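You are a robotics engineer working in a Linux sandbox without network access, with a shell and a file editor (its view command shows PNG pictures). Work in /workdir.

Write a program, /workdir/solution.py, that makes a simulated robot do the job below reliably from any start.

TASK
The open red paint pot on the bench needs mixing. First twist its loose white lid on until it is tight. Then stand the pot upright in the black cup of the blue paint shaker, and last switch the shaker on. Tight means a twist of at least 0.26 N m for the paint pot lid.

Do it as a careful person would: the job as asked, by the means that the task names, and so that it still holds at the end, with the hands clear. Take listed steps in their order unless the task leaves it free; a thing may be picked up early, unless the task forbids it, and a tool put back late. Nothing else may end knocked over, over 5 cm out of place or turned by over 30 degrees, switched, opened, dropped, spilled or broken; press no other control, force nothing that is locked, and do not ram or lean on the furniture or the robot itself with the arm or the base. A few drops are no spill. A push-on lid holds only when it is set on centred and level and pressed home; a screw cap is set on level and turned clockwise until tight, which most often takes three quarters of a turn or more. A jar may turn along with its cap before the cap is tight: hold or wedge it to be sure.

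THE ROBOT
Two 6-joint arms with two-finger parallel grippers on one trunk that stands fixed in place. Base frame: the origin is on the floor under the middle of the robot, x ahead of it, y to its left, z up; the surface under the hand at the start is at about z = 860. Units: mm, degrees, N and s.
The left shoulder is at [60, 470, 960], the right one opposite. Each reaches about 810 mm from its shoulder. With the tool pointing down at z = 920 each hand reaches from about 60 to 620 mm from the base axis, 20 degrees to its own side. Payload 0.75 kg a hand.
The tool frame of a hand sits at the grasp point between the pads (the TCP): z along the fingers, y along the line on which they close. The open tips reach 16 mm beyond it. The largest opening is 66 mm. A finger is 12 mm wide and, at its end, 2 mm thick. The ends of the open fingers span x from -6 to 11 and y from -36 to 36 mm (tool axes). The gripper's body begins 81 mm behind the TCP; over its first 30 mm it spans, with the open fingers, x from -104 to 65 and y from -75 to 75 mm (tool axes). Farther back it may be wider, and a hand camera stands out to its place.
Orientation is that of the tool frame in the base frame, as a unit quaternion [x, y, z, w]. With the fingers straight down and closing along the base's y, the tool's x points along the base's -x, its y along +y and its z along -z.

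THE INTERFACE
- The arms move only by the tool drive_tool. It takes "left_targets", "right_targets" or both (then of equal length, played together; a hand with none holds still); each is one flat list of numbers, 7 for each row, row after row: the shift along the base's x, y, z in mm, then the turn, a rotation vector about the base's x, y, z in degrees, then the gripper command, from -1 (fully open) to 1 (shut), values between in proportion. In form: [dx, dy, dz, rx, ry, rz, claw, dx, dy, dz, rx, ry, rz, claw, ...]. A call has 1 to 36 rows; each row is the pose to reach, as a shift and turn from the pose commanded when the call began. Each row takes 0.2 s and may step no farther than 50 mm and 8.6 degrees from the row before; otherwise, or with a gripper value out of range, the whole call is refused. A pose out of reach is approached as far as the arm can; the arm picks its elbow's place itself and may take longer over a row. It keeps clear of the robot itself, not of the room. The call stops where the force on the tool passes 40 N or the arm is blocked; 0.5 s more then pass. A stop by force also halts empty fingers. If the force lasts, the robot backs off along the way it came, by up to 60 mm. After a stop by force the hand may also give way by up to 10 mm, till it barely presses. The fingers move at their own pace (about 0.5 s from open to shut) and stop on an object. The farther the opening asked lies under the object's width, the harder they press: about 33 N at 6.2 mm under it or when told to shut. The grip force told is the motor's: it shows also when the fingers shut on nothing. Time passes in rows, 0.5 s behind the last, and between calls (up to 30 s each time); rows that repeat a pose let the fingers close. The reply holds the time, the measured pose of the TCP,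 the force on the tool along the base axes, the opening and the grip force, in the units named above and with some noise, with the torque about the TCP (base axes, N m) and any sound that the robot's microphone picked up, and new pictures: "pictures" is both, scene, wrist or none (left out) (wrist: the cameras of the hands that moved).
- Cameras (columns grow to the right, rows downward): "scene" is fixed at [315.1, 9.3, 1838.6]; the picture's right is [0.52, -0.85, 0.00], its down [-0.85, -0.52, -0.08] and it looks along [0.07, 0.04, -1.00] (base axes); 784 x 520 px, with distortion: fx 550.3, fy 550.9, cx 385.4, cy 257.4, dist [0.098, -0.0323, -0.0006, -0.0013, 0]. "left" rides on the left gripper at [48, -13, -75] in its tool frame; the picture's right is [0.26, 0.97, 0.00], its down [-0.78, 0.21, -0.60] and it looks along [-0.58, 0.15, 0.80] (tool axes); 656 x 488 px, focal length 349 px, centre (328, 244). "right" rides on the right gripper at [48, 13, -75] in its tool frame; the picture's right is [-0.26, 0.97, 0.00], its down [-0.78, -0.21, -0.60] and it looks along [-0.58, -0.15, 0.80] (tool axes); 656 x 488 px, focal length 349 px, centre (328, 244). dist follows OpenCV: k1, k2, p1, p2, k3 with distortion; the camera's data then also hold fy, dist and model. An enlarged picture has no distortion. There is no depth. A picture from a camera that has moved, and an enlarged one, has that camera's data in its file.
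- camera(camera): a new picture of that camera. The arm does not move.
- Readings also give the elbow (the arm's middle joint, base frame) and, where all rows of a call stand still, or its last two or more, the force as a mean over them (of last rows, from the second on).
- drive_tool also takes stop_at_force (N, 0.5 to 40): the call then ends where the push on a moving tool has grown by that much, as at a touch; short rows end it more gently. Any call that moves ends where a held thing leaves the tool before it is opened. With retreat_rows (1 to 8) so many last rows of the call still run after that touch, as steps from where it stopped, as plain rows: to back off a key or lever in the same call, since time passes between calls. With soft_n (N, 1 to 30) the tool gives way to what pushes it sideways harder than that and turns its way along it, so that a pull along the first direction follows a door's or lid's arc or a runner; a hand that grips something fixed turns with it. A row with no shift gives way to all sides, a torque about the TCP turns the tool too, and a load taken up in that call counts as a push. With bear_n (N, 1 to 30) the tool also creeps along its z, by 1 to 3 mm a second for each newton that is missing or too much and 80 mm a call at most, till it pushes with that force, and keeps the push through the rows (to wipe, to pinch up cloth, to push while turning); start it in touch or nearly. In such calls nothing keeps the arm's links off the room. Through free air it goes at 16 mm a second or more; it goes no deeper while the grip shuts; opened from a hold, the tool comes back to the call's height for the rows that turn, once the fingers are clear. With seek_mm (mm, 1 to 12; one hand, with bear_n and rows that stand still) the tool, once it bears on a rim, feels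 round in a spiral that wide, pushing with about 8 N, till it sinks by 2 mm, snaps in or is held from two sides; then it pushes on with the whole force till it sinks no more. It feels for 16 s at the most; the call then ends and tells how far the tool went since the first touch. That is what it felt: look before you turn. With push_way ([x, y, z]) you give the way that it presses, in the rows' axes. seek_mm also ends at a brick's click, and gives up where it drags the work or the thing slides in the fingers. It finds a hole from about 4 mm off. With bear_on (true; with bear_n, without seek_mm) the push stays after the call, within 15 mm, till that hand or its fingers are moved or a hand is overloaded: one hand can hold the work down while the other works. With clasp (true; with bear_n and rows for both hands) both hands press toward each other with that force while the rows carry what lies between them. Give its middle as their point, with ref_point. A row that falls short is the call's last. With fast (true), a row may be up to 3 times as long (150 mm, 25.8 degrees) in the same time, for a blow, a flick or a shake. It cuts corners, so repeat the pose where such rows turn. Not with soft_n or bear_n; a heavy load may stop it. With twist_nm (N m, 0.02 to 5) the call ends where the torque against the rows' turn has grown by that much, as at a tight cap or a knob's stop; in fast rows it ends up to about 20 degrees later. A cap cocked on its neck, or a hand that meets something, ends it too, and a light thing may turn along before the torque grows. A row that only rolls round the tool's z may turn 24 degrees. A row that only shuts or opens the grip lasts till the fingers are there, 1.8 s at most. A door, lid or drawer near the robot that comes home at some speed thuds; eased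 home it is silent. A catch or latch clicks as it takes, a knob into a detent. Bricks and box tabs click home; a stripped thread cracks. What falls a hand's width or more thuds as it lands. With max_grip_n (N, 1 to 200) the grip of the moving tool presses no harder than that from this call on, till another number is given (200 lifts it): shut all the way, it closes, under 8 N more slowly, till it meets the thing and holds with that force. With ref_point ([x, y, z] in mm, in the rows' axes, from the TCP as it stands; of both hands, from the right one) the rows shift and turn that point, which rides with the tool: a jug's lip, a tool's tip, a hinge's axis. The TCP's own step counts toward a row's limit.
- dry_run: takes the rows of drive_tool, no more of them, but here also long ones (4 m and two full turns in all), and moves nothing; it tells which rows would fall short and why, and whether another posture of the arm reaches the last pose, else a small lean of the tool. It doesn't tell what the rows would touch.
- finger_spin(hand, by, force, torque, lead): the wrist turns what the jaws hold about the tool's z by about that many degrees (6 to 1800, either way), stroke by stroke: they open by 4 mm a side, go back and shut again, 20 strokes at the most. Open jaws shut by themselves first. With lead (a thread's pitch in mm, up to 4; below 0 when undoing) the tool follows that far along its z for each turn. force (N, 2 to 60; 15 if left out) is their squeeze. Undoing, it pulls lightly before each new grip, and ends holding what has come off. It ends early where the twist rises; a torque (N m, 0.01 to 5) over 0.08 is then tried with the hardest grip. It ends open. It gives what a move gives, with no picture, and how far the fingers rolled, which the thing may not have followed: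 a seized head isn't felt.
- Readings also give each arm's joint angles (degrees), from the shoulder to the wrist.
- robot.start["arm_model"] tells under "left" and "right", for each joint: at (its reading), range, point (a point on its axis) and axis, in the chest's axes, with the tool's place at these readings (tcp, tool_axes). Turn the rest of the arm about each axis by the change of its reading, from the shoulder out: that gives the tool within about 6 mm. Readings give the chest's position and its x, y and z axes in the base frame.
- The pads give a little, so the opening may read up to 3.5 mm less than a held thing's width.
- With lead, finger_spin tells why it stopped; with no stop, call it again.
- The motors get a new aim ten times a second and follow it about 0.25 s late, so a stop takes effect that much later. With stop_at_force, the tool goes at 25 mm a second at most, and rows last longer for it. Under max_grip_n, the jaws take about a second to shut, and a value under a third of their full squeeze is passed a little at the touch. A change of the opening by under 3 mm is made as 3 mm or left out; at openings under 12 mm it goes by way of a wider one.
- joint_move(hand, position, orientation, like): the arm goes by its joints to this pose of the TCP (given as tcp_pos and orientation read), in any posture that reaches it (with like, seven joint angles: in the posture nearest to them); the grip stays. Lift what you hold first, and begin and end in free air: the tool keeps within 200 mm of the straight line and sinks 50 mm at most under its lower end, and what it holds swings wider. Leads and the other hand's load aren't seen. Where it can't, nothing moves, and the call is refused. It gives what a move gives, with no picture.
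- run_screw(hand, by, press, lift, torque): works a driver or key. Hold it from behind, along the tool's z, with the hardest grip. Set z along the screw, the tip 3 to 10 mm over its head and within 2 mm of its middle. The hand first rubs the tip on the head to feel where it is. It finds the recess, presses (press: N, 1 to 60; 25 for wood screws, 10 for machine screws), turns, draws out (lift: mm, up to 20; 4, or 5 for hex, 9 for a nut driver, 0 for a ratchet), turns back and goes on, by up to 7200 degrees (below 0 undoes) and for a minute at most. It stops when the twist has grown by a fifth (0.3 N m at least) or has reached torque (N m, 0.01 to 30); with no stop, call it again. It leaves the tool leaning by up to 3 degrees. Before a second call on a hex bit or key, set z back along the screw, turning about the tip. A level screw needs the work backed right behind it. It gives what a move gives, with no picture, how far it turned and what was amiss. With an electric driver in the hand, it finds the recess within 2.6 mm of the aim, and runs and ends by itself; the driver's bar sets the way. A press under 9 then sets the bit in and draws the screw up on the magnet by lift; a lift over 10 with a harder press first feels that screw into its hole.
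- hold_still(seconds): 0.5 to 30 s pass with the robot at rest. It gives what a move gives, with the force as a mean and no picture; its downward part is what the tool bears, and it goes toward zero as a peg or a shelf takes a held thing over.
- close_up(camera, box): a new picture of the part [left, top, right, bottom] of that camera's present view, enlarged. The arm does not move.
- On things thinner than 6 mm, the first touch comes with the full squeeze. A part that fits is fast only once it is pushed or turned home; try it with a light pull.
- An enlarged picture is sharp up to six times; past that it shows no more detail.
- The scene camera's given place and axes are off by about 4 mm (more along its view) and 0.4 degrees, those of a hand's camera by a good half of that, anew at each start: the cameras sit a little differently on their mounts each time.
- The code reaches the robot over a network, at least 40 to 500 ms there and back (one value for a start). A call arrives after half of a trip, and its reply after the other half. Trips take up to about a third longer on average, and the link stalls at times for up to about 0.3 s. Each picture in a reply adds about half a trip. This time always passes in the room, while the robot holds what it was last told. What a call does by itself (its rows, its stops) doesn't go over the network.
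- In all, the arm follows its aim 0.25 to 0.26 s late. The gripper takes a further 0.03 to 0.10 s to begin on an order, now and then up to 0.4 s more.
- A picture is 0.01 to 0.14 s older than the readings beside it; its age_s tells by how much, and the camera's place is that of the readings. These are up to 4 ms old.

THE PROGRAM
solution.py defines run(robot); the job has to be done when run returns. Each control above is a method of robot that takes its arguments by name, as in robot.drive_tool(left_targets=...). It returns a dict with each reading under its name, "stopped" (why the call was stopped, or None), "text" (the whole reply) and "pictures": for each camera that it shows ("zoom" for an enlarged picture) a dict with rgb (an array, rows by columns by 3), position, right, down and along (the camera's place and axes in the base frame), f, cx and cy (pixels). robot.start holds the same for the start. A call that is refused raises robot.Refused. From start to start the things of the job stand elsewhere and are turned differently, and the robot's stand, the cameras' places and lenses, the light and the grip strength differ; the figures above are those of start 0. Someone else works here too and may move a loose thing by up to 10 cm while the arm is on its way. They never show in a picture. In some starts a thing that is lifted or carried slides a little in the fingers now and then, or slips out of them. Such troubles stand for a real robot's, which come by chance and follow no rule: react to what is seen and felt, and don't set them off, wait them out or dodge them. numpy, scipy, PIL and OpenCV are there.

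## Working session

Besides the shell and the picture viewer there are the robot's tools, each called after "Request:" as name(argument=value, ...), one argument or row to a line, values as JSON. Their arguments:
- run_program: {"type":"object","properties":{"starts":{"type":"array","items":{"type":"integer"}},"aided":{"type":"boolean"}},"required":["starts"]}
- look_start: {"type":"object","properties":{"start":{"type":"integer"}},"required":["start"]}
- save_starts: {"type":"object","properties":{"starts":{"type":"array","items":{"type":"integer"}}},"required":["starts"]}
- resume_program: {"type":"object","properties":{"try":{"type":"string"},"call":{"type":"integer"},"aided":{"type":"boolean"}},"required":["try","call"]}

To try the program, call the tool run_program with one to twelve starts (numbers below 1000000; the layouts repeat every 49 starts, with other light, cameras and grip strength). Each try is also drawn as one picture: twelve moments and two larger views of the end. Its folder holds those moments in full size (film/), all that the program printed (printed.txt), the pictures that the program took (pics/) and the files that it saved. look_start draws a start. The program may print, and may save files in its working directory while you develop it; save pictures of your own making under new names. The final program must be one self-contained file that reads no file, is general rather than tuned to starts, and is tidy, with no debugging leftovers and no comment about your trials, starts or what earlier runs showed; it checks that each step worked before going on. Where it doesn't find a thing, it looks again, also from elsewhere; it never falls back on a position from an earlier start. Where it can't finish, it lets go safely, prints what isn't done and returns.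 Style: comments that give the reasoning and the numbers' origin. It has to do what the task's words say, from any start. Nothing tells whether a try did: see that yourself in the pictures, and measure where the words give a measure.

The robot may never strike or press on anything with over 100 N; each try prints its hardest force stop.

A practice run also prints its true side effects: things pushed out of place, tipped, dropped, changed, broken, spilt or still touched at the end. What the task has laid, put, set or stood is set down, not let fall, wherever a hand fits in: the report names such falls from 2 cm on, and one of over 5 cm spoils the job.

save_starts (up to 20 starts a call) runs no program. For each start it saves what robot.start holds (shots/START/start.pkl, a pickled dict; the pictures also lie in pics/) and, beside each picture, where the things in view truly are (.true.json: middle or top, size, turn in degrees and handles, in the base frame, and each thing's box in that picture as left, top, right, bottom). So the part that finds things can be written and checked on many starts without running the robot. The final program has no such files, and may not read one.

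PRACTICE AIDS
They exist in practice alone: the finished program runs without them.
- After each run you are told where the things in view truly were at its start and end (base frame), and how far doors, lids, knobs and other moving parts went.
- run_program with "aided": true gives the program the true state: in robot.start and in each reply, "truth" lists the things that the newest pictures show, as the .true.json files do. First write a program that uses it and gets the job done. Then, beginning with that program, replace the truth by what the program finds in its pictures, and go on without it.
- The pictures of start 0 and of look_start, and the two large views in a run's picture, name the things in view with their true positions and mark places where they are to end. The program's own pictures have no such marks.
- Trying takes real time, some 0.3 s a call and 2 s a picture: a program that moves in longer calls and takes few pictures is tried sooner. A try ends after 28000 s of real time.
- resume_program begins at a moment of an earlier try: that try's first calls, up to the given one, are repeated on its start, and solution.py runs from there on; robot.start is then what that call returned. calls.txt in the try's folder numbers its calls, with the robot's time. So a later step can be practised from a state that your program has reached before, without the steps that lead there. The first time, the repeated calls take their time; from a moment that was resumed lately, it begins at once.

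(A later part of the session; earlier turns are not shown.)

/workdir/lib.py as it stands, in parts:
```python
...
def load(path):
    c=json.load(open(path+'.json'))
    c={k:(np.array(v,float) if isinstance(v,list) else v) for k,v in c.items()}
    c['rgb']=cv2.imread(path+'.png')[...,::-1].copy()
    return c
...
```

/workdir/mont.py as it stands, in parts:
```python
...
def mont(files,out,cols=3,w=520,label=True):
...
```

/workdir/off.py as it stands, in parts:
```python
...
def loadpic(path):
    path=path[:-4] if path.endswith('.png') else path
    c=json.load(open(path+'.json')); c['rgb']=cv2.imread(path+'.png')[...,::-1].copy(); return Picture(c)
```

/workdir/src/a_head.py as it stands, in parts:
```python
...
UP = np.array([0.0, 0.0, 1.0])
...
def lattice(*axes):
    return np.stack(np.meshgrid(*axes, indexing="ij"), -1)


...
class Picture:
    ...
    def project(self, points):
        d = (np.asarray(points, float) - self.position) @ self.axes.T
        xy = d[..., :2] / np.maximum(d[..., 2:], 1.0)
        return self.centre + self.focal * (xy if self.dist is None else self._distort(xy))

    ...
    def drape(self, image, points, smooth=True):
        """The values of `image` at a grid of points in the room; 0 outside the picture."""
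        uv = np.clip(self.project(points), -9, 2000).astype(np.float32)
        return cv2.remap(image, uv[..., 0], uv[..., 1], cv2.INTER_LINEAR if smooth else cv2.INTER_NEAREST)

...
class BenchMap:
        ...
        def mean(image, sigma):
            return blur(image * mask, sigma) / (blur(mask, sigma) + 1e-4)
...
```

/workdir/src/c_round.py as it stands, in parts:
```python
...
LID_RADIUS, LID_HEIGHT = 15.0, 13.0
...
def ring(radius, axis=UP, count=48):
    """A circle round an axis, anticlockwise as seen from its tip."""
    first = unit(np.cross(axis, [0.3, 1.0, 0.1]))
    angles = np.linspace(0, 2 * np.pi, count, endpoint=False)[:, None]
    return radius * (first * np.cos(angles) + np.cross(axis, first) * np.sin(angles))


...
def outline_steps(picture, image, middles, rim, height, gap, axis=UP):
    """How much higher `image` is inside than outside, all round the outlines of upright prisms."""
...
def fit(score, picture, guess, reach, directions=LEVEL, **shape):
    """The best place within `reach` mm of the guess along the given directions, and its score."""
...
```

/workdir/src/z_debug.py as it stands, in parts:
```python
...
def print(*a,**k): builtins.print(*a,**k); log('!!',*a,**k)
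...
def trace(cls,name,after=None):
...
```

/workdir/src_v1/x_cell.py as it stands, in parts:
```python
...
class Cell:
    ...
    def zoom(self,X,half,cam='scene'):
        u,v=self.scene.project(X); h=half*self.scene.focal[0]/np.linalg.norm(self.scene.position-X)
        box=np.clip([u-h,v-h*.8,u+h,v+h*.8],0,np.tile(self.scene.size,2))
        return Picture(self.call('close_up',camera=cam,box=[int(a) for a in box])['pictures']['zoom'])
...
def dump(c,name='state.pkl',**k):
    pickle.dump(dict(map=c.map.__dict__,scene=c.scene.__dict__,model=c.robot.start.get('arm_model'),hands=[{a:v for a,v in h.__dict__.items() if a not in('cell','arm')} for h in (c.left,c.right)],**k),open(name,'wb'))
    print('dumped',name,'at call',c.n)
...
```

```bash
cd /workdir && cat src/e_job.py
```

```text
# --------------------------------------------------------------------------------------------
# The job
# --------------------------------------------------------------------------------------------

PARK = np.array([250.0, 470, 1160])      # the left hand, out of the fixed camera's way; mirrored for the right
REST = np.array([280.0, -200, 1100])     # the right hand waiting, clear of the left one and the spray booth
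# Where the two hands meet on the pot (the lid's middle): the lowest place where the right
# gripper, which reaches 104 mm below its fingers when level, clears the things on the bench.
MEETING = np.array([340.0, 140, 1077])
FROM_RIGHT = attitude(80, 0, 180)
TRAVEL = 1000.0                          # at this height a held pot's foot clears the 70 mm figures
LID_OPENING = 46.0                       # 8 mm of room on each side of the lid
# The lid's middle in the left tool's frame, for the twist and for the cup. The tips stay 4 mm over
# its lower edge: on the pot's shoulder they would jam, which feels just like a tight lid.
UPRIGHT_SEAT, SLANTED_SEAT = np.array([0, 0, 13.5]), np.array([0, 0, 8.5])
# The wrist's reading includes its friction, which is measured and taken off. The aim lies well
# over the 0.26 N m that the task asks for, and under the 0.4 N m at which the pads slip.
TWIST_AIM, TWIST_ENOUGH = 0.33, 0.28
PADDLE = np.array([-84.0, -28, -51.5])   # the switch's paddle at TOUCH, from the cup, in the shaker's axes


class Job:
    """The left hand handles the lid and the switch; the right holds the pot against the twist."""

    def __init__(self, robot):
        self.cell = Cell(robot)
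        self.left, self.right = self.cell.left, self.cell.right
        self.seat = self.up = None       # the held lid's middle and axis, in the left tool's frame
        self.perch = None                # the lid's middle from the right TCP, while that holds the pot
        self.radius = LID_RADIUS         # the lid's radius as the left camera sees it
        self.width = 2 * LID_RADIUS - 1.5    # and its width as the left fingers feel it; the pads give
        self.home = None                 # where the lid lay and the hand's axes there: a free spot
        self.cup = self.yaw = None
        self.tight = self.stood = False

    # ---- looking

    def park(self):
        left = self.left
        if left.position[2] < TRAVEL + 20:       # up and a little inward, as the arm may be stretched
            inward = unit(left.arm.shoulder[:2] - left.position[:2])
            left.move(np.append(left.position[:2] + 25 * inward, TRAVEL + 30))
        if self.cell.map:
            left.wind(0)
        else:
            self.right.move(PARK * [1, -1, 1], attitude(0))
        left.move(PARK, attitude(0))

    def survey(self):
        self.park()
        self.cell.survey()

    def open_pot(self):
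        return next(iter(scan(mouth_score, self.cell.views, BENCH + POT_HEIGHT, 0.7)), None)

    def find_lid(self, height):
        """The loose lid, or the one on the red pot, by the height of its middle.

        From above, the lids of the other pots look the same. The hand's camera tells them apart.
        """
        left = self.left
        left.opening = LID_OPENING
        for guess in sorted(scan(lid_score, self.cell.views, BENCH + height, 0.6), key=left.arm.distance):
            axes = attitude(left.arm.heading(guess))
            short = max(0, left.arm.distance(guess) - 500)      # an upright hand reaches 560 mm up here
            left.move(np.append(guess[:2], TRAVEL) + short * axes[:, 0], axes)
            picture = left.look()
            place, score = fit(lid_score, picture, guess, 10)
            if score > 0.75 and (height < LID_HEIGHT or redness(picture, place) > 0.1):
                return place
        raise Trouble("the lid isn't to be seen where it was expected")

    def find_shaker(self):
        cups = scan(cup_score, self.cell.views, CUP_MIDDLE, 0.5)
        if not cups:
            raise Trouble("the shaker's cup isn't to be seen")
        picture = self.cell.close_up(cups[0], 130)
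        self.yaw = shaker_yaw(picture, cups[0])
        self.cup = fit(cup_score, picture, cups[0], 3, yaw=self.yaw)[0]

    def lid_in_cup(self):
        """Where the fixed camera sees the lid of a pot that stands in the cup, or None."""
        expected = np.append(self.cup[:2], CUP_FLOOR + LID_SEATED)
        place, score = fit(lid_score, self.cell.close_up(expected, 90), expected, 9)
        return place if score > 0.6 else None

    def running(self):
        """A running shaker swings its cup by 3 mm each way; at rest the lid's place is steady to 0.3 mm."""
        places = []
        for _ in range(6):
            places += [place for place in [self.lid_in_cup()] if place is not None]
            if len(places) > 1 and np.ptp(places, axis=0).max() > 1.5:
                return True
        return False

    def fit_lid(self, picture, guess, reach, axis):
        """The lid near the left fingers; the guess if it doesn't show well.

        Only its size tells its distance, which a shadow can mimic, so a change of that must pay for itself.
        """
        ray = unit(guess - picture.position)
        side = unit(np.cross(ray, picture.axes[1]))

        def score(picture, middles, gap=2.0):
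            cost = 0.07 * np.abs((middles - guess) @ ray) / reach
            return near_lid_score(picture, middles, gap, axis, self.radius) - cost
        middle, value = fit(score, picture, guess, reach, np.array([side, np.cross(ray, side), 2.5 * ray]))
        return middle if value > 0.6 else guess

    def see_lid(self, picture):
        """Measures the lid between the left fingers afresh, as it may slide. Gives the picture back."""
        left = self.left
        if not left.holding:
            raise Trouble("the lid slipped out of the fingers")
        self.seat = left.axes.T @ (self.fit_lid(picture, self.lid, 5, left.axes @ self.up) - left.position)
        return picture

    @property
    def lid(self):
        return self.left.position + self.left.axes @ self.seat

    # ---- the left hand with the lid

    def lean_for(self, *places):
        """How far the fingers must lean outward to work at these places."""
        beyond = max(self.left.arm.distance(place) for place in places) - 545    # upright, the arm ends at 587
        if beyond > 130:
            raise Trouble("the lid or the pot is out of reach")
        return 0.0 if beyond < 0 else min(12 + 0.3 * beyond, 30)      # past 30 the camera gets too low

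    def carry(self, lid, axes, **options):
        self.left.move(lid - axes @ self.seat, axes, **options)

    def lift(self, z, speed=20.0):
        self.left.move(self.left.position + (z - self.lid[2]) * UP, speed=speed)

    def unwind(self):
        """Gives an upright wrist room to turn either way."""
        if self.left.upright:
            self.left.wind(0)

    def pick(self, place, lean):
        """Takes a level lid by its side, with the fingers turned away from whatever stands near."""
        left = self.left
        on_bench = place[2] < BENCH + LID_HEIGHT
        # Leaning pads meet the lid farther along x. On the bench the tips go down to its lower edge.
        seat = UPRIGHT_SEAT - 4 * on_bench * UP + np.sin(np.radians(lean)) * np.array([10, 0, 4])
        hull = np.array([[x, side * (LID_OPENING / 2 + 2 + 0.6 * back + room), TIP - back]
                         for x in (-12, -4, 4, 12) for side in (-1, 1) for back in range(0, 60, 6) for room in (0, 5)])

        def crowding(offset):
            axes = attitude(left.arm.heading(place) + offset, 90 - lean)
            return self.cell.clutter(place + (hull - seat) @ axes.T).mean() + abs(offset) / 2000
        offset = min(np.arange(-90, 91, 10) * (0.4 if lean else 1), key=crowding)
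        axes = attitude(left.arm.heading(place) + offset, 90 - lean)
        for back in (45, 0):
            left.hover(seat + back * UP, place, axes, 20)
            place, score = fit(lid_score, left.look(), place, 8)
            if score < 0.7:
                raise Trouble("the lid has been moved")
        beyond = 7 * on_bench
        height = left.sink(seat, place - beyond * UP) - beyond
        if abs(height) > 5.5:
            raise Trouble("the fingers don't get down round the lid")
        if on_bench:
            left.touched(BENCH)
        self.seat, self.up = seat, left.axes.T @ UP
        self.home = self.home or (place, axes)
        left.grip(0)
        if not 26 < left.width < 32:
            raise Trouble("the fingers didn't close on the lid")
        if on_bench:
            self.width = left.width
        # Blur and shading shift an edge a little. While the lid's height is still known, learn
        # its seeming radius, from which its distance is told later.
        picture = left.look()
        place = fit(near_lid_score, picture, place, 4)[0]
        *shift, self.radius = climb(lambda x: near_lid_score(picture, place + x[:2] @ LEVEL, 1.0, radius=x[2]),
                                    np.array([0, 0, LID_RADIUS]), 0.3)
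        self.seat = left.axes.T @ (place + shift @ LEVEL - left.position)

    def see_mouth(self, mouth, axes):
        """Holds the lid where the camera sees the pot's mouth past it; gives the mouth, or None."""
        self.carry(mouth - axes @ [12, 0, 51], axes)
        mouth, score = fit(mouth_score, self.see_lid(self.left.look()), mouth, 12)
        return mouth if score > 0.6 else None

    def start_thread(self, mouth, axes):
        """Sets the lid on the pot and gives it its first turn; tells whether it went over the neck."""
        left = self.left
        rest = mouth + (LID_RESTS - POT_HEIGHT) * UP
        left.hover(self.seat, rest, axes, 12)
        self.see_lid(left.look())
        # The neck takes the lid within 1.4 mm. A lid that misses stops on the rim, 4.5 mm too high.
        seated = -3 < left.sink(self.seat, rest - 6 * UP, across=0.55) - 6 < 2.2
        if seated:
            # Only a press of some 7 N keeps the light pot from turning along on the bench.
            left.swing(2.2)
            if left.upright:
                left.roll(150, step=12)
            else:
                left.drive([np.append(np.zeros(3), -7 * row * UP @ left.tilt) for row in range(1, 11)],
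                           ref_point=(left.read_pose[1] @ self.seat).tolist())
            left.swing(-2.2)
        self.lift(rest[2] + 30, speed=6)
        return seated

    def cap(self, mouth):
        """Ends with the pot hanging from its lid in the left hand."""
        left = self.left
        place = self.find_lid(LID_HEIGHT / 2)
        lean = self.lean_for(place, mouth)
        self.pick(place, lean)
        self.lift(TRAVEL - 40)
        for _ in range(3):
            # Upright, the wrist starts where it has 160 degrees to go and the gripper's long side
            # sweeps round on the robot's side. Leaning, the whole hand swings about the pot.
            axes = attitude(left.arm.heading(mouth) + (35 if lean else -15), 90 - lean)
            mouth = self.see_mouth(mouth, axes)
            if mouth is None:
                self.survey()
                mouth = self.open_pot()
                if mouth is None or self.lean_for(mouth) > lean:
                    break
            elif self.start_thread(mouth, axes):
                if self.see_mouth(mouth, left.axes) is None:      # the pot has come along
                    return
                self.unwind()
        raise Trouble("the lid didn't go on the pot")

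    # ---- both hands

    def ready_right(self):
        """Brings the right hand level, into the posture from which it reaches the meeting place."""
        right = self.right
        if right.upright:
            self.cell.call("joint_move", hand="right", position=REST.tolist(), like=[22, -21, 0, 144, 108, 64, 53],
                           orientation=Rotation.from_matrix(FROM_RIGHT).as_quat().tolist())
            right.aim = FROM_RIGHT

    def to_meeting(self):
        left = self.left
        if self.lid[2] < TRAVEL:
            self.lift(TRAVEL)
        self.unwind()
        # Turn about the vertical only, till the fingers lie across the left arm's line.
        side = np.degrees(np.arctan2(left.axes[1, 1], left.axes[0, 1]))
        self.carry(MEETING, righted(turn([0, 0, (55 - side + 90) % 180 - 90]) @ left.axes, self.up))
        self.see_lid(left.look())

    def hold_body(self):
        """The right hand takes the pot low on its body, well under the left one's fingers."""
        right = self.right
        along, right.opening = FROM_RIGHT[:, 2], OPEN
        for back in (110, 55, 0):
            grasp = self.lid - 32 * UP - (4 + back) * along
            right.settle(grasp, FROM_RIGHT, *((3, 4) if back else (1.5, 2, 15)))
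            if back:
                right.look()
        right.grip(0)
        self.perch = self.lid - right.position
        if not 27 < right.width < 34:
            raise Trouble("the right hand didn't get the pot")

    def release_body(self):
        right = self.right
        right.grip(OPEN)
        right.move(right.position - 80 * FROM_RIGHT[:, 2], speed=20)
        right.move(REST, FROM_RIGHT)

    def open_over_lid(self, wrist):
        """The left hand lets go of the pot, which the right one holds, and winds its last joint."""
        left, right = self.left, self.right
        if not right.holding:
            raise Trouble("the pot slipped out of the right hand")
        left.grip(LID_OPENING)
        over = right.position + self.perch + 35 * UP
        left.move(np.append(left.position[:2], over[2]), speed=15)
        if not left.upright:
            left.move(over, righted(left.axes, UP, -UP))
        left.wind(wrist)

    def regrip(self, axes, seat, leeway=1.0):
        """Takes the lid anew. The pot is 2 mm wider, so the fingers' opening tells if they are too low."""
        left, right = self.left, self.right
        for attempt in range(4):
            # The camera sees little of the bench here; only the lid's place from the hand matters.
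            for height, reach in ((35, 24), (14, 6))[attempt > 0:]:      # a new posture shifts it by up to 20 mm
                left.hover(seat, right.position + self.perch, axes, height)
                self.perch = self.fit_lid(left.glance(), right.position + self.perch, reach, UP) - right.position
            if left.sink(seat, right.position + self.perch + attempt * UP, across=0.7) < 3:
                self.seat, self.up = left.axes.T @ (right.position + self.perch - left.position), left.axes.T @ UP
                left.grip(0)
                if abs(left.width - self.width) < leeway:
                    return
                left.grip(LID_OPENING)
            left.move(left.position + 14 * UP, speed=15)
        raise Trouble("the left hand didn't get the lid")

    def tighten(self):
        """Turns the lid till it resists hard, and then does so at once under a fresh grip too.

        A wrist that has drifted off the lid's axis also meets resistance; a fresh grip ends that.
        """
        left = self.left
        for _ in range(6):
            self.open_over_lid(56)
            twists = []
            for _ in range(3):
                left.roll(2, rest=2)
                twists.append(left.twist)
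            friction = np.clip(np.mean(twists), 0.03, 0.1)
            self.regrip(attitude(0), UPRIGHT_SEAT)       # across the right fingers, so the pot can't swivel
            twists = []
            while left.joints[6] > -160 and max(twists, default=0) < TWIST_AIM and left.width > self.width - 2:
                # Once it seats, the twist grows by 0.02 N m a degree.
                left.roll(12 if len(twists) > 3 and twists[-1] < 0.13 else 4, rest=3)
                twists.append(left.twist - friction)
                if len(twists) > 3 and min(twists[-4:]) > TWIST_ENOUGH - 0.05 and twists[-1] < twists[-4] + 0.03:
                    break                # no longer rising: the pads slip, or the hand is off the axis
            if max(twists[:2], default=0) > 0.2 and max(twists[:5]) > TWIST_ENOUGH:
                self.tight = True
                return
        raise Trouble("the lid didn't get tight")

    # ---- the shaker

    def stand_in_cup(self):
        left = self.left
        for _ in range(4):
            # Only nearly level fingers reach the cup; 12 degrees off the arm's line the wrist is in range.
            axes = righted(attitude(left.arm.heading(self.cup) + 12, 30, 180), self.up)
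            over = (CUP_FLOOR - CUP_MIDDLE + LID_SEATED + 45) * UP
            # From 100 mm short of it the cup shows beyond the lid, half of its outline against blue.
            self.carry(self.cup + over - 100 * unit(axes[:, 2] * [1, 1, 0]), axes)
            cup, score = fit(cup_score, left.look(), self.cup, 15, yaw=self.yaw)
            if score < 0.3:
                self.carry(MEETING, axes)
                self.cell.survey()
                self.find_shaker()
                continue
            axes = righted(axes, self.up)
            self.carry(cup + over, axes)
            left.hover(self.seat - LID_SEATED * self.up, np.append(cup[:2], CUP_FLOOR), axes, 26)
            # The pot has 3 mm of room and may hang askew: steer by its foot and the cup's near edge as seen.
            picture, axis = self.see_lid(left.glance()), left.axes @ self.up
            seen, score = fit(cup_score, picture, cup, 5, yaw=self.yaw)
            floor = np.append((seen if score > 0.18 else cup)[:2], CUP_FLOOR)
            seen, score = fit(foot_score, picture, self.lid - LID_SEATED * axis, 5, axis=axis)
            foot = left.axes.T @ ((seen if score > 0.6 else self.lid - LID_SEATED * axis) - left.position)
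            # Pressing the cup down would start the motor, so stop just over its floor.
            if left.sink(foot, floor + 3 * UP, across=0.8) < 4:
                left.grip(50)
                left.move(left.position - 60 * left.axes[:, 2], speed=15)
                return
            self.lift(CUP_RIM + LID_SEATED + 30, speed=8)
        raise Trouble("the pot didn't go into the cup")

    def pot_into_cup(self):
        self.ready_right()
        mouth = self.open_pot()
        if mouth is not None:
            self.tight = False
            self.cap(mouth)
        else:
            place = self.find_lid(LID_SEATED + 1.5)
            self.pick(place, self.lean_for(place))
        self.to_meeting()
        self.hold_body()
        self.tighten()
        self.open_over_lid(-140)
        self.regrip(attitude(-35, 30, 180), SLANTED_SEAT)
        self.release_body()
        self.stand_in_cup()

    def switch_on(self):
        """Pinches the paddle by its sides and lifts it from TOUCH to RUN."""
        left = self.left
        frame = turn([0, 0, self.yaw])
        paddle = self.cup + frame @ PADDLE
        # The steepest fingers that reach with the elbow still bent keep the camera over the pots.
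        for pitch in range(66, 45, -3):
            along = attitude(left.arm.heading(paddle) + 15, pitch)[:, 2]
            across = unit(frame[:, 1] - along * (along @ frame[:, 1]))
            axes = np.stack([np.cross(across, along), across, along], 1)
            grasp = paddle - axes @ [4, 0, 10]
            joints, miss = left.solve(grasp, axes, np.array([45.0, 45, 0, 60, 0, 50, 45]))
            if miss < 1 and joints[3] > 42:
                break
        left.opening = 34
        left.move(grasp - 70 * along + 70 * UP, axes)
        for back in (70, 25):
            left.settle(grasp - back * along, axes, across=2.5, height=3)
            left.look()
        left.settle(grasp, axes, speed=10)
        left.grip(0, max_grip_n=10)
        pinched, clicks, start = 7 < left.width < 17, self.cell.clicks, left.position[2]
        # The paddle's whole travel is 15 mm, but the stretched arm gives by 2 mm a newton.
        for _ in range(8):
            if not pinched or self.cell.clicks > clicks or left.position[2] > start + 14:
                break
            left.drive([np.append(share * 6 * UP, np.zeros(3)) for share in (0.5, 1, 1)])
        left.grip(34, max_grip_n=200)
        left.move(left.position - 60 * along, speed=15)

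    # ---- the whole

    def free_hands(self):
        """After a failed step: sets down whatever is held, where the lid lay, and opens both hands."""
        left, right = self.left, self.right
        if left.holding and not right.holding and left.axes[2, 0] > 0.7:     # so slanted, it can't get down
            self.to_meeting()
            self.hold_body()
        if right.holding:
            self.open_over_lid(50)
            self.regrip(attitude(0), UPRIGHT_SEAT, leeway=5)
        if not right.upright and np.linalg.norm(right.position - REST) > 50:
            self.release_body()
        if left.holding:
            place, axes = self.home
            self.lift(max(self.lid[2], TRAVEL - 20))
            self.unwind()
            axes = righted(axes, self.up)
            self.carry(np.append(place[:2], TRAVEL - 20), axes)
            left.look()
            # The pot may or may not hang under the lid: feel for the bench from over its height.
            left.hover(self.seat, place, axes, LID_RESTS)
            left.sink(self.seat, place, across=3)
        if left.opening == 0:
            left.grip(LID_OPENING, max_grip_n=200)

    def advance(self):
        """Looks at the bench and does the next thing that is wanting; tells whether all is done."""
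        self.free_hands()
        self.survey()
        self.find_shaker()
        self.stood = self.tight and self.lid_in_cup() is not None
        if not self.stood:
            self.pot_into_cup()
        elif self.running():
            return True
        else:
            self.switch_on()
        return False


def run(robot):
    job = Job(robot)
    for _ in range(12):      # three rounds do the job when nothing goes wrong
        try:
            if job.advance():
                print("Done: the lid is tight, the pot stands in the cup and the shaker runs.")
                return
        except Trouble as trouble:
            print(f"Trouble: {trouble}.")
    try:
        job.free_hands()
        job.park()
    except Trouble as trouble:
        print(f"Trouble: {trouble}.")
    steps = (("tightening the lid", job.tight), ("standing the pot in the cup", job.stood), ("switching on", False))
    print("Not done:", ", ".join(step for step, done in steps if not done))
```

```bash
cd /workdir && cat src/z_debug.py rep.py off.py mont.py t6.py t7.py; ls; ls runs | tail -30
```

```text
# ---- development tracing (goes to trace.txt)
import builtins
np.set_printoptions(precision=1,suppress=True,linewidth=200)
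_n=[0]; _job=[None]; _f=open('trace.txt','w')
def log(*a,**k): builtins.print(*a,file=_f,flush=True,**k)
def print(*a,**k): builtins.print(*a,**k); log('!!',*a,**k)
_call=Cell.call
def call(self,name,**k):
    r=_call(self,name,**k); _n[0]+=1
    extra=[l for l in r['text'].split('\n') if not l.startswith(('left_','right_','chest','clock','left joints','right joints','stops so far')) and 'times; it has' not in l and l!='taken' and l.strip()]
    if extra: log('  [%d %s]'%(_n[0],name),extra)
    if 'truth' in r and r.get('pictures') and name=='camera':
        log('        truth',[(t['name'][6:],t['centre'],t['yaw'],t['tilt']) for t in r['truth'] if t['name'] in('paint pot','paint pot lid') and np.hypot(*(np.array(t['centre'])-self.left.position)[:2])<35])
    return r
Cell.call=call
_fit=fit
def fit(score,picture,guess,reach,*a,**k):
    p,v=_fit(score,picture,guess,reach,*a,**k)
    if reach!=2: log('      fit',score.__name__,p,'d',p-guess,round(v,2))
    return p,v
_red=redness
def redness(*a):
    v=_red(*a); log('      red',round(v,2)); return v
_look=Hand.look
_fits=[]
_bfit=BenchMap._refine
def bfit(self,p,prior,cell):
    r=_bfit(self,p,prior,cell)
    if cell==1: _fits.append('(%.2f %.1f)'%r[1:])
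    return r
BenchMap._refine=bfit
def look(self):
    _fits.clear(); s=self.shift
    p=_look(self); log('    look',_n[0],self.side,*_fits,'' if s is not self.shift else 'STALE','at',self.position,'shift',self.shift,'tilt',turn_of(self.tilt),'w',self.width); return p
Hand.look=look
_grip=Hand.grip
def grip(self,o,**k):
    _grip(self,o,**k)
    if o==0: log('    grip',self.side,self.width,'F',self.reading('finger_force'),'at',self.position)
Hand.grip=grip
_touched=Hand.touched
def touched(self,z):
    m=self.mount; _touched(self,z); log('    touched',self.mount-m)
Hand.touched=touched
def trace(cls,name,after=None):
    f=getattr(cls,name)
    def g(self,*a,**k):
        n=_n[0]
        if after is None: log('>',name,n,'t=%.0f'%_job[0].cell.last['clock'] if _job[0] else '',*[x for x in a if np.size(x)<4])
        r=f(self,*a,**k)
        if after: 
            s=after(self,r,a,_n[0]-n)
            if s: log('    '+name,s)
        return r
    setattr(cls,name,g)
for m in 'survey find_lid pick start_thread to_meeting hold_body release_body regrip tighten stand_in_cup switch_on'.split(): trace(Job,m)
trace(Job,'see_lid',lambda s,r,a,n:'seat %s r %.2f'%(s.seat,s.radius))
trace(Job,'find_shaker',lambda s,r,a,n:'yaw %.1f'%s.yaw)
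trace(Hand,'settle',lambda s,r,a,n:'n=%d miss %s'%(n,s.miss(a[0],a[1])) if n>4 else '')
trace(Hand,'sink',lambda s,r,a,n:'left %.1f n=%d miss %s'%(r,n,(a[1]-s.position-s.axes@a[0])[:2]))
_roll=Hand.roll
def roll(self,angle,**k):
    _roll(self,angle,**k)
    if 0<angle<13: log('(%d %.2f)'%(self.joints[6],self.twist),end='')
Hand.roll=roll
_init=Job.__init__
def init(self,robot): _init(self,robot); _job[0]=self
Job.__init__=init
import sys,re,glob
for d in sorted(sum((glob.glob(f'/workdir/runs/{a}*') for a in sys.argv[1:]),[])):
    L=open(d+'/trace.txt').read().split('\n'); print('==',d.split('/')[-1])
    out=[]; rel=[]
    for l in L:
        if 'truth [' in l:
            t=eval(l[l.index('truth [')+6:]); pots=[x for x in t if x[0]=='pot']; lids=[x for x in t if x[0]=='pot lid']
            if pots and lids:
                p,q=max(pots,key=lambda x:x[1][2]),max(lids,key=lambda x:x[1][2]); r=((p[2]-q[2])%360,q[1][2]-p[1][2],p[3])
                if r[1]<45 and (not rel or abs(r[0]-rel[-1][0])>2 or r[2]>4): rel.append(r); out.append('{%d dz%d t%d}'%r)
        m=re.findall(r'\(-?\d+ (-?0\.\d\d)\)',l) if l.startswith('(') else []
        if m: out.append('T['+' '.join(x.replace('0.','.') for x in m)+']')
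        m=re.search(r'> (\w+) (\d+)',l)
        if m and m[1] not in('tighten','release_body','find_lid'): out.append('\n '*(m[1] in('pick','to_meeting','stand_in_cup'))+m[1].upper()[:6]+m[2])
        m=re.search(r'sink left (\S+) n=(\d+)',l)
        if m: out.append('sink%s/%s'%(m[1],m[2]))
        m=re.search(r'grip (\w)\w+ (\S+) F',l)
        if m: out.append('g%s%s'%(m[1],m[2]))
        m=re.search(r'touched \[(.*)\]',l)
        if m: out.append('touch'+m[1].split()[-1])
        m=re.search(r'look \d+ (\w)\w+ (.*?) at',l)
        if m and ('STALE' in m[2] or m[2].count('(')>1): out.append('look'+m[1]+m[2].replace(' ','_'))
        m=re.search(r'fit (\w*?)_?score.* (\S+)$',l)
        if m and float(m[2])<(0.35 if m[1]=='cup' else 0.7): out.append('%s=%s'%(m[1] or 'near',m[2]))
        m=re.search(r'fit (cup|foot)_score.* d (\[.*\])',l)
        if m and out and any('STAND' in o for o in out[-6:]): out.append(m[1][0]+'d'+','.join(m[2][1:-1].split()[:2]))
        m=re.search(r'settle n=(\d+)',l)
        if m and int(m[1])>6: out.append('settle'+m[1])
        if '!!' in l: out.append('\n '+l[l.index('!!'):][:110])
        m=re.search(r"\[\d+ \w+\] (.*)",l)
        if m: out.append(m[1][:70])
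    print(' '.join(out))
import pickle,glob,json,os
for f in ('a_head','b_hand','c_round','d_find'):
    if os.path.exists(f'/workdir/src/{f}.py'): exec(open(f'/workdir/src/{f}.py').read())
np.set_printoptions(precision=2,suppress=True,linewidth=170)
def arms():
    d=pickle.load(open('/workdir/shots/0/start.pkl','rb'))
    return [Arm(d['arm_model'][h],np.array(d['chest position']),d['chest axes']) for h in ('left','right')]
def loadpic(path):
    path=path[:-4] if path.endswith('.png') else path
    c=json.load(open(path+'.json')); c['rgb']=cv2.imread(path+'.png')[...,::-1].copy(); return Picture(c)
import cv2,sys,numpy as np
def mont(files,out,cols=3,w=520,label=True):
    ims=[]
    for f in files:
        i=cv2.imread(f) if isinstance(f,str) else f
        i=cv2.resize(i,(w,int(i.shape[0]*w/i.shape[1])),interpolation=cv2.INTER_AREA)
        if label and isinstance(f,str): cv2.putText(i,'/'.join(f.split('/')[-3::2]),(3,13),0,.42,(0,255,255),1)
        ims.append(i)
    h=max(i.shape[0] for i in ims)
    ims=[np.pad(i,((0,h-i.shape[0]),(0,0),(0,0))) for i in ims]
    while len(ims)%cols: ims.append(ims[0]*0)
    cv2.imwrite(out,np.vstack([np.hstack(ims[r:r+cols]) for r in range(0,len(ims),cols)]))
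if __name__=='__main__':
    mont(sys.argv[3:],'/workdir/pics/m.png',int(sys.argv[1]),int(sys.argv[2]))
from off import *
import glob,json,re
def bright(picture, middles, gap=2.0):
    return np.tanh(gap * outline_steps(picture, picture.light, middles, ring(LID_RADIUS), LID_HEIGHT, gap)).mean(-1)
for d in sorted(glob.glob('runs/03[345]_*')):
    T=open(d+'/trace.txt').read()
    c=np.array(re.findall(r'fit cup_score \[(.*?)\]',T)[0].split(),float); e=np.append(c[:2],972.7)
    fs=sorted(glob.glob(d+'/pics/*zoom.png')); o=d[5:]
    x,v=fit(bright,loadpic(fs[6]),e,9); o+=' empty %.2f |'%v
    if 'switch_on' in T:
        near=[f for f in fs if json.load(open(f[:-4]+'.json'))['f']>3500]
        R=[fit(bright,loadpic(f),e,9) for f in near[:7]+near[-3:]]
        o+=' '.join('%.2f'%v for x,v in R)+' rest ptp %.2f'%np.ptp([x for x,v in R[:7]],axis=0).max()+str(R[0][0]-e)+' run %.1f'%np.ptp([x for x,v in R[7:]],axis=0).max()
    print(o)
from off import *
import glob,json,sys
# rough orientation error of each hand camera from the true boxes
for d in sorted(glob.glob('shots/*'),key=lambda s:int(s[6:])):
    o=[]
    for h in ('left','right'):
        p=loadpic(glob.glob(d+f'/pics/*{h}.png')[0]); t=json.load(open(glob.glob(d+f'/pics/*{h}.true.json')[0])); t=t if isinstance(t,list) else t['things']
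        A=[];B=[]
        for x in t:
            b=x.get('box')
            if 'centre' in x and b and 'size' in x and max(x['size'])<80 and min(b[:2])>2 and b[2]<653 and b[3]<485:
                uv=np.array([b[0]+b[2],b[1]+b[3]])/2
                A.append(unit(np.array(x['centre'])-p.position)); B.append(unit(np.append((uv-p.centre)/p.focal,1)@p.axes))
        o.append(turn_of(Rotation.align_vectors(A,B)[0].as_matrix()) if len(A)>2 else np.zeros(3))
    n=[np.linalg.norm(x) for x in o]
    if max(n)>6: print(d,np.round(o[0]),'%.1f'%n[0],np.round(o[1]),'%.1f'%n[1])
b.sh
base.py
build.sh
bx.sh
exp.py
fing.py
kin.py
lib.py
mont.py
off.py
pics
reg.py
rep.py
runs
shots
solution.py
src
src_v1
start0
t1.py
t2.py
t3.py
t4.py
t5.py
t6.py
t7.py
t_find.py
t_fing.py
t_fr.py
t_held.py
t_id.py
t_id2.py
t_k.py
t_reg.py
t_sh.py
t_sh2.py
t_sw.py
tab.py
032_start3
032_start31
033_start1
033_start25
033_start31
033_start33
033_start46
033_start9
034_start10
034_start11
034_start12
034_start13
034_start14
034_start15
034_start2
034_start4
034_start5
034_start6
034_start7
034_start8
035_start10
035_start14
035_start16
035_start17
035_start18
035_start2
035_start20
035_start21
035_start22
035_start23
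```

```bash
cd /workdir && python3 t7.py; python3 t6.py 2>&1 | tail -8; ls runs/034_start2/pics | head -60; ls runs/034_start2/pics | wc -l
```

```text
shots/4 [ 3. -4. -1.] 5.2 [-1. -2. -6.] 6.5
shots/14 [-0.  1. -2.] 2.6 [6. 6. 2.] 8.4
shots/23 [-5.  1.  4.] 6.9 [-1.  1. -1.] 1.5
shots/53 [ 2. -5. -1.] 5.7 [-1. -2. -7.] 7.0
shots/54 [-2. -1.  1.] 2.4 [ 3. -0. -6.] 6.2
shots/61 [-1. -0.  6.] 5.8 [-2. -3. -5.] 6.4
shots/63 [-0.  1. -2.] 2.3 [5. 5. 2.] 7.1
                                                        ~~~~~~^^^^^^^^^^^^^^^^^^^^^^^^^^^^^
    return _methods._ptp(a, axis=axis, out=out, **kwargs)
           ~~~~~~~~~~~~~^^^^^^^^^^^^^^^^^^^^^^^^^^^^^^^^^
    umr_maximum(a, axis, None, out, keepdims),
    ~~~~~~~~~~~^^^^^^^^^^^^^^^^^^^^^^^^^^^^^^
ValueError: zero-size array to reduction operation maximum which has no identity
000_left.json
000_left.png
000_right.json
000_right.png
000_scene.json
000_scene.png
004_zoom.json
004_zoom.png
005_zoom.json
005_zoom.png
006_zoom.json
006_zoom.png
007_zoom.json
007_zoom.png
008_zoom.json
008_zoom.png
009_zoom.json
009_zoom.png
010_zoom.json
010_zoom.png
014_left.json
014_left.png
017_left.json
017_left.png
019_left.json
019_left.png
022_left.json
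022_left.png
027_zoom.json
027_zoom.png
028_zoom.json
028_zoom.png
029_zoom.json
029_zoom.png
030_zoom.json
030_zoom.png
031_zoom.json
031_zoom.png
032_zoom.json
032_zoom.png
033_zoom.json
033_zoom.png
036_left.json
036_left.png
038_left.json
038_left.png
041_left.json
041_left.png
043_left.json
043_left.png
048_zoom.json
048_zoom.png
049_zoom.json
049_zoom.png
050_zoom.json
050_zoom.png
051_zoom.json
051_zoom.png
052_zoom.json
052_zoom.png
270
```

```bash
cd /workdir && cat > t6.py <<'E'
from off import *
import glob,json,re
def bright(picture, middles, gap=2.0):
    return np.tanh(gap * outline_steps(picture, picture.light, middles, ring(LID_RADIUS), LID_HEIGHT, gap)).mean(-1)
for d in sorted(glob.glob('runs/03[345]_*')):
    T=open(d+'/trace.txt').read()
    c=np.array(re.findall(r'fit cup_score \[(.*?)\]',T)[0].split(),float); e=np.append(c[:2],972.7)
    fs=sorted(glob.glob(d+'/pics/*zoom.png')); o=d[5:]
    x,v=fit(bright,loadpic(fs[6]),e,9); o+=' empty %.2f |'%v
    near=[f for f in fs if json.load(open(f[:-4]+'.json'))['f']>3200]
    if 'switch_on' in T and near:
        R=[fit(bright,loadpic(f),e,9) for f in near[:4]+near[-3:]]
        o+=' '.join('%.2f'%v for x,v in R)+' rest ptp %.2f'%np.ptp([x for x,v in R[:4]],axis=0).max()+str(R[0][0]-e)+' run %.1f'%np.ptp([x for x,v in R[4:]],axis=0).max()
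    else: o+=str(sorted(set(round(json.load(open(f[:-4]+'.json'))['f']) for f in fs)))
    print(o)
E
python3 t6.py
```

```text
033_start1 empty 0.19 |0.89 0.90 0.90 0.90 0.88 0.89 0.90 rest ptp 0.02[-0.41 -0.32  0.  ] run 0.6
033_start25 empty 0.37 |[1458, 1469, 1474, 1492, 1522, 1523, 2180, 3017, 3044]
033_start31 empty 0.49 |[1454, 1482, 1507, 1514, 1526, 2185, 2783, 2804]
033_start33 empty 0.11 |0.42 0.42 0.42 0.42 0.42 0.41 0.42 rest ptp 0.01[0.79 0.21 0.  ] run 5.5
033_start46 empty 0.38 |[1513, 1548, 1549, 1570, 1610, 1838, 2262, 2277, 3142, 3144]
033_start9 empty 0.06 |0.63 0.62 0.62 0.63 0.55 0.54 0.53 rest ptp 0.02[-0.86  0.24  0.  ] run 5.4
034_start10 empty 0.42 |[1465, 1492, 1520, 1677, 1704, 1714, 2198]
034_start11 empty 0.27 |0.92 0.91 0.91 0.92 0.89 0.90 0.89 rest ptp 0.02[-0.31 -0.86  0.  ] run 7.1
034_start12 empty 0.12 |[1545, 1592, 1616, 1651, 1725, 1795, 2384]
034_start13 empty 0.39 |[1532, 1567, 1580, 1611, 1759, 1869, 2366]
034_start14 empty 0.31 |[1454, 1464, 1527, 1536, 1571, 1717, 2369]
034_start15 empty 0.07 |0.89 0.89 0.90 0.90 0.87 0.87 0.87 rest ptp 0.05[-0.6   0.34  0.  ] run 7.0
034_start2 empty 0.33 |[1521, 1543, 1572, 1599, 1604, 1959, 2320, 2337]
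034_start4 empty 0.41 |[1527, 1530, 1534, 1601, 1614, 1776, 2263, 2282, 3137, 3171]
034_start5 empty 0.40 |[1490, 1525, 1540, 1563, 1844, 1893, 2277, 2278, 3158]
034_start6 empty 0.40 |0.61 0.61 0.62 0.62 0.76 0.76 0.75 rest ptp 0.02[-0.68  0.1   0.  ] run 2.5
034_start7 empty 0.32 |[1500, 1516, 1529, 1610, 1612, 1811, 2247, 2248, 3114, 3116]
034_start8 empty 0.39 |0.54 0.54 0.54 0.54 0.63 0.61 0.63 rest ptp 0.02[ 0.37 -0.75  0.  ] run 7.0
035_start10 empty 0.42 |[1465, 1492, 1520, 1677, 1704, 1714, 2184, 2198, 2940, 2942]
035_start14 empty 0.31 |[1454, 1464, 1527, 1536, 1571, 1717, 2369]
035_start16 empty 0.41 |0.81 0.81 0.80 0.81 0.84 0.83 0.84 rest ptp 0.01[-1.53 -0.66  0.  ] run 4.4
035_start17 empty 0.42 |[1484, 1509, 1512, 1537, 1551, 1773, 2226, 3005]
035_start18 empty 0.36 |[1455, 1473, 1538, 1540, 1772, 1789, 2208, 2221, 2222, 3077]
035_start2 empty 0.34 |0.56 0.48 0.46 0.48 0.71 0.69 0.71 rest ptp 0.29[-1.98  0.14  0.  ] run 5.8
035_start20 empty 0.43 |[1498, 1519, 1527, 1565, 1575, 1625, 2269, 2287, 3163, 3166]
035_start21 empty 0.44 |[1440, 1459, 1501, 1526, 1596, 1736, 2119, 2120, 2914]
035_start22 empty 0.33 |[1519, 1522, 1536, 1626, 1650, 1786, 2252]
035_start23 empty 0.35 |[1521, 1528, 1532, 1606, 1623, 1770, 2286, 2288, 2305, 3145, 3178, 3181]
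```

```bash
cd /workdir && cat > t6.py <<'E'
from off import *
import glob,json,re
from mont import mont
ims=[]; data=[]
for d in sorted(glob.glob('runs/03[2345]_*')):
    T=open(d+'/trace.txt').read()
    c=np.array(re.findall(r'fit cup_score \[(.*?)\]',T)[0].split(),float); e=np.append(c[:2],972.7)
    fs=sorted(glob.glob(d+'/pics/*zoom.png'))
    near=[f for f in fs if json.load(open(f[:-4]+'.json'))['f']>2600]
    if 'switch_on' in T and near:
        data.append((d,e,fs[6],near))
        p=loadpic(near[0]); u=p.project(e).astype(int); r=int(45*p.focal[0]/870)
        im=cv2.imread(near[0])[max(0,u[1]-r):u[1]+r,max(0,u[0]-r):u[0]+r]
        im=cv2.resize(im,(200,200)); cv2.putText(im,d[5:],(2,12),0,.4,(0,255,255),1); ims.append(im)
pickle.dump(data,open('pics/cupdata.pkl','wb'))
mont(ims,'pics/m.png',7,200)
E
python3 t6.py
```

```text
(no output)
```

View /workdir/pics/m.png

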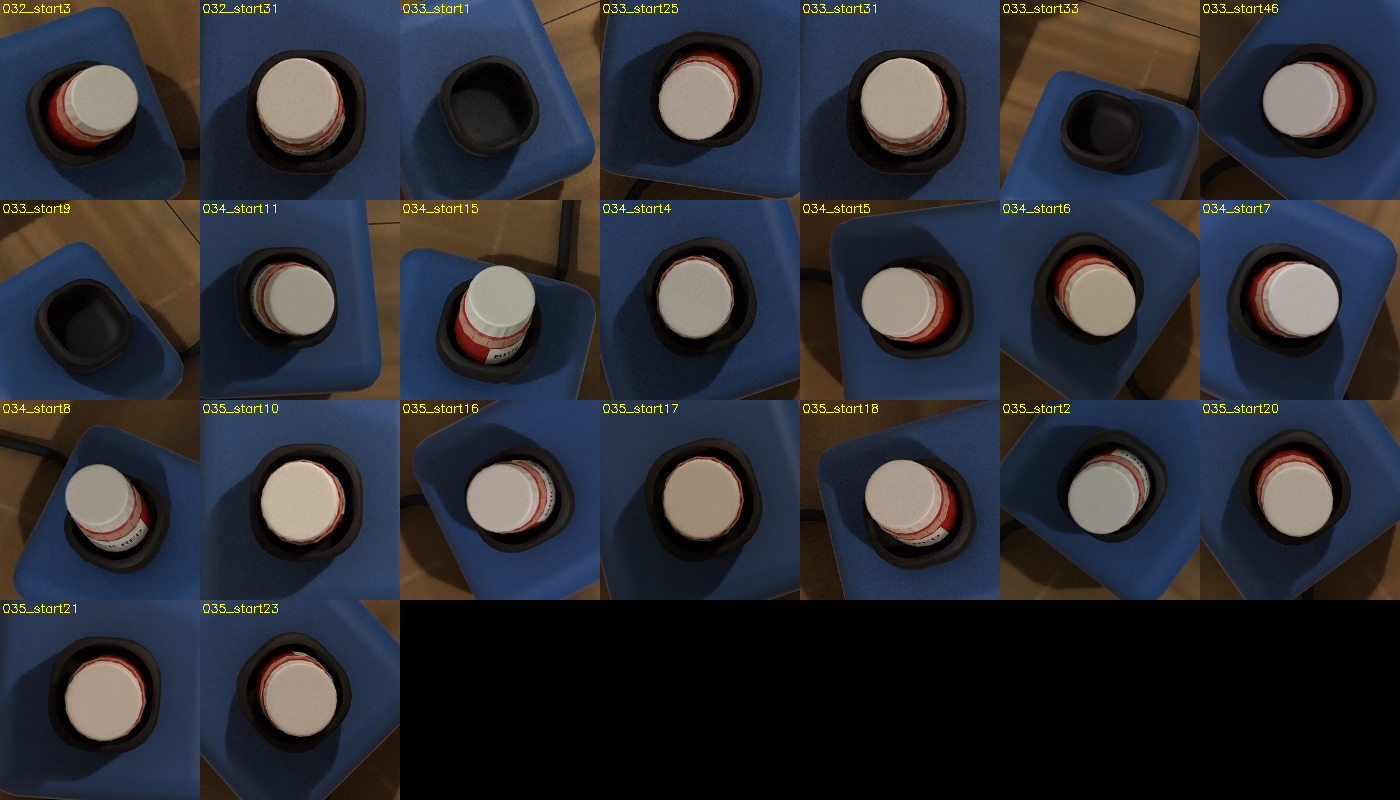

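```bash
cd /workdir && cat > t8.py <<'E'
from off import *
import json
data=pickle.load(open('pics/cupdata.pkl','rb'))
span=np.arange(-24,24.1,0.5)
for d,e,empty,near in data:
    top=e+6.5*UP; o=d[5:]
    fmax=max(json.load(open(f[:-4]+'.json'))['f'] for f in near)
    near=[f for f in near if json.load(open(f[:-4]+'.json'))['f']>0.93*fmax]
    C=[]
    for f in [empty]+near[:3]+near[-2:]:
        p=loadpic(f); pts=top+lattice(span,span,[0])[:,:,0]
        w=p.rgb.min(-1); v=p.drape(w,pts); med=np.median(w)
        white=v>2.2*med
        C.append(pts[white].mean(0) if white.any() else top)
        if f in (empty,near[0]): o+=' med %d p99 %d p75 %d area %.2f |'%(med,np.percentile(v,99),np.percentile(v,80),white.sum()/4/707)
    print(o,(C[1]-top)[:2],'rest %.2f run %.1f'%(np.ptp(C[1:4],axis=0).max(),np.ptp(C[4:],axis=0).max()))
E
python3 t8.py
```

```text
032_start3 med 41 p99 44 p75 33 area 0.00 | med 39 p99 147 p75 135 area 1.11 | [-1.62 -0.57] rest 0.01 run 5.2
032_start31 med 44 p99 47 p75 40 area 0.00 | med 45 p99 149 p75 138 area 0.99 | [ 0.11 -0.67] rest 0.02 run 6.6
033_start1 med 50 p99 57 p75 49 area 0.00 | med 44 p99 165 p75 153 area 1.00 | [-0.95 -0.88] rest 0.06 run 0.2
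033_start25 med 42 p99 38 p75 25 area 0.00 | med 38 p99 150 p75 139 area 1.07 | [-0.81 -1.21] rest 0.02 run 2.3
033_start31 med 44 p99 47 p75 40 area 0.00 | med 45 p99 149 p75 137 area 0.99 | [0.08 0.88] rest 0.03 run 3.6
033_start33 med 40 p99 58 p75 41 area 0.00 | med 34 p99 159 p75 145 area 1.30 | [-3.93 -1.08] rest 0.02 run 3.0
033_start46 med 44 p99 36 p75 23 area 0.00 | med 39 p99 152 p75 142 area 1.07 | [-1.18  0.81] rest 0.01 run 1.5
033_start9 med 42 p99 53 p75 37 area 0.00 | med 39 p99 155 p75 141 area 1.22 | [-4.21 -0.64] rest 0.05 run 5.1
034_start11 med 39 p99 44 p75 37 area 0.00 | med 28 p99 139 p75 129 area 1.16 | [-0.99 -2.69] rest 0.11 run 6.8
034_start15 med 44 p99 55 p75 34 area 0.00 | med 41 p99 166 p75 151 area 1.27 | [-4.27  1.02] rest 0.03 run 5.2
034_start4 med 41 p99 38 p75 29 area 0.00 | med 37 p99 148 p75 137 area 1.00 | [-1.84 -1.69] rest 0.04 run 6.9
034_start5 med 40 p99 35 p75 24 area 0.00 | med 39 p99 144 p75 135 area 1.08 | [-0.77  1.35] rest 0.01 run 4.1
034_start6 med 38 p99 35 p75 26 area 0.00 | med 36 p99 138 p75 126 area 1.05 | [-1.84  0.47] rest 0.03 run 1.7
034_start7 med 50 p99 43 p75 37 area 0.00 | med 47 p99 176 p75 163 area 1.06 | [-1.27 -0.05] rest 0.01 run 2.7
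034_start8 med 41 p99 42 p75 25 area 0.00 | med 39 p99 148 p75 136 area 1.26 | [-3.   1.6] rest 0.03 run 6.7
035_start10 med 48 p99 50 p75 37 area 0.00 | med 49 p99 168 p75 156 area 0.98 | [0.17 0.26] rest 0.02 run 1.5
035_start16 med 45 p99 38 p75 29 area 0.00 | med 44 p99 162 p75 151 area 1.14 | [-4.02  0.48] rest 0.02 run 3.5
035_start17 med 36 p99 38 p75 25 area 0.00 | med 36 p99 128 p75 118 area 0.98 | [-0.65  1.08] rest 0.02 run 2.5
035_start18 med 42 p99 40 p75 26 area 0.00 | med 41 p99 150 p75 138 area 1.16 | [-3.03  0.78] rest 0.02 run 2.6
035_start2 med 38 p99 32 p75 26 area 0.00 | med 35 p99 144 p75 133 area 1.14 | [-4.53  0.81] rest 0.04 run 4.0
035_start20 med 41 p99 37 p75 26 area 0.00 | med 38 p99 147 p75 136 area 1.04 | [-2.72 -0.68] rest 0.03 run 3.3
035_start21 med 39 p99 39 p75 26 area 0.00 | med 39 p99 143 p75 134 area 1.01 | [-0.53  1.52] rest 0.01 run 5.3
035_start23 med 40 p99 38 p75 26 area 0.00 | med 38 p99 142 p75 131 area 1.04 | [-2.02  0.84] rest 0.04 run 8.7
```

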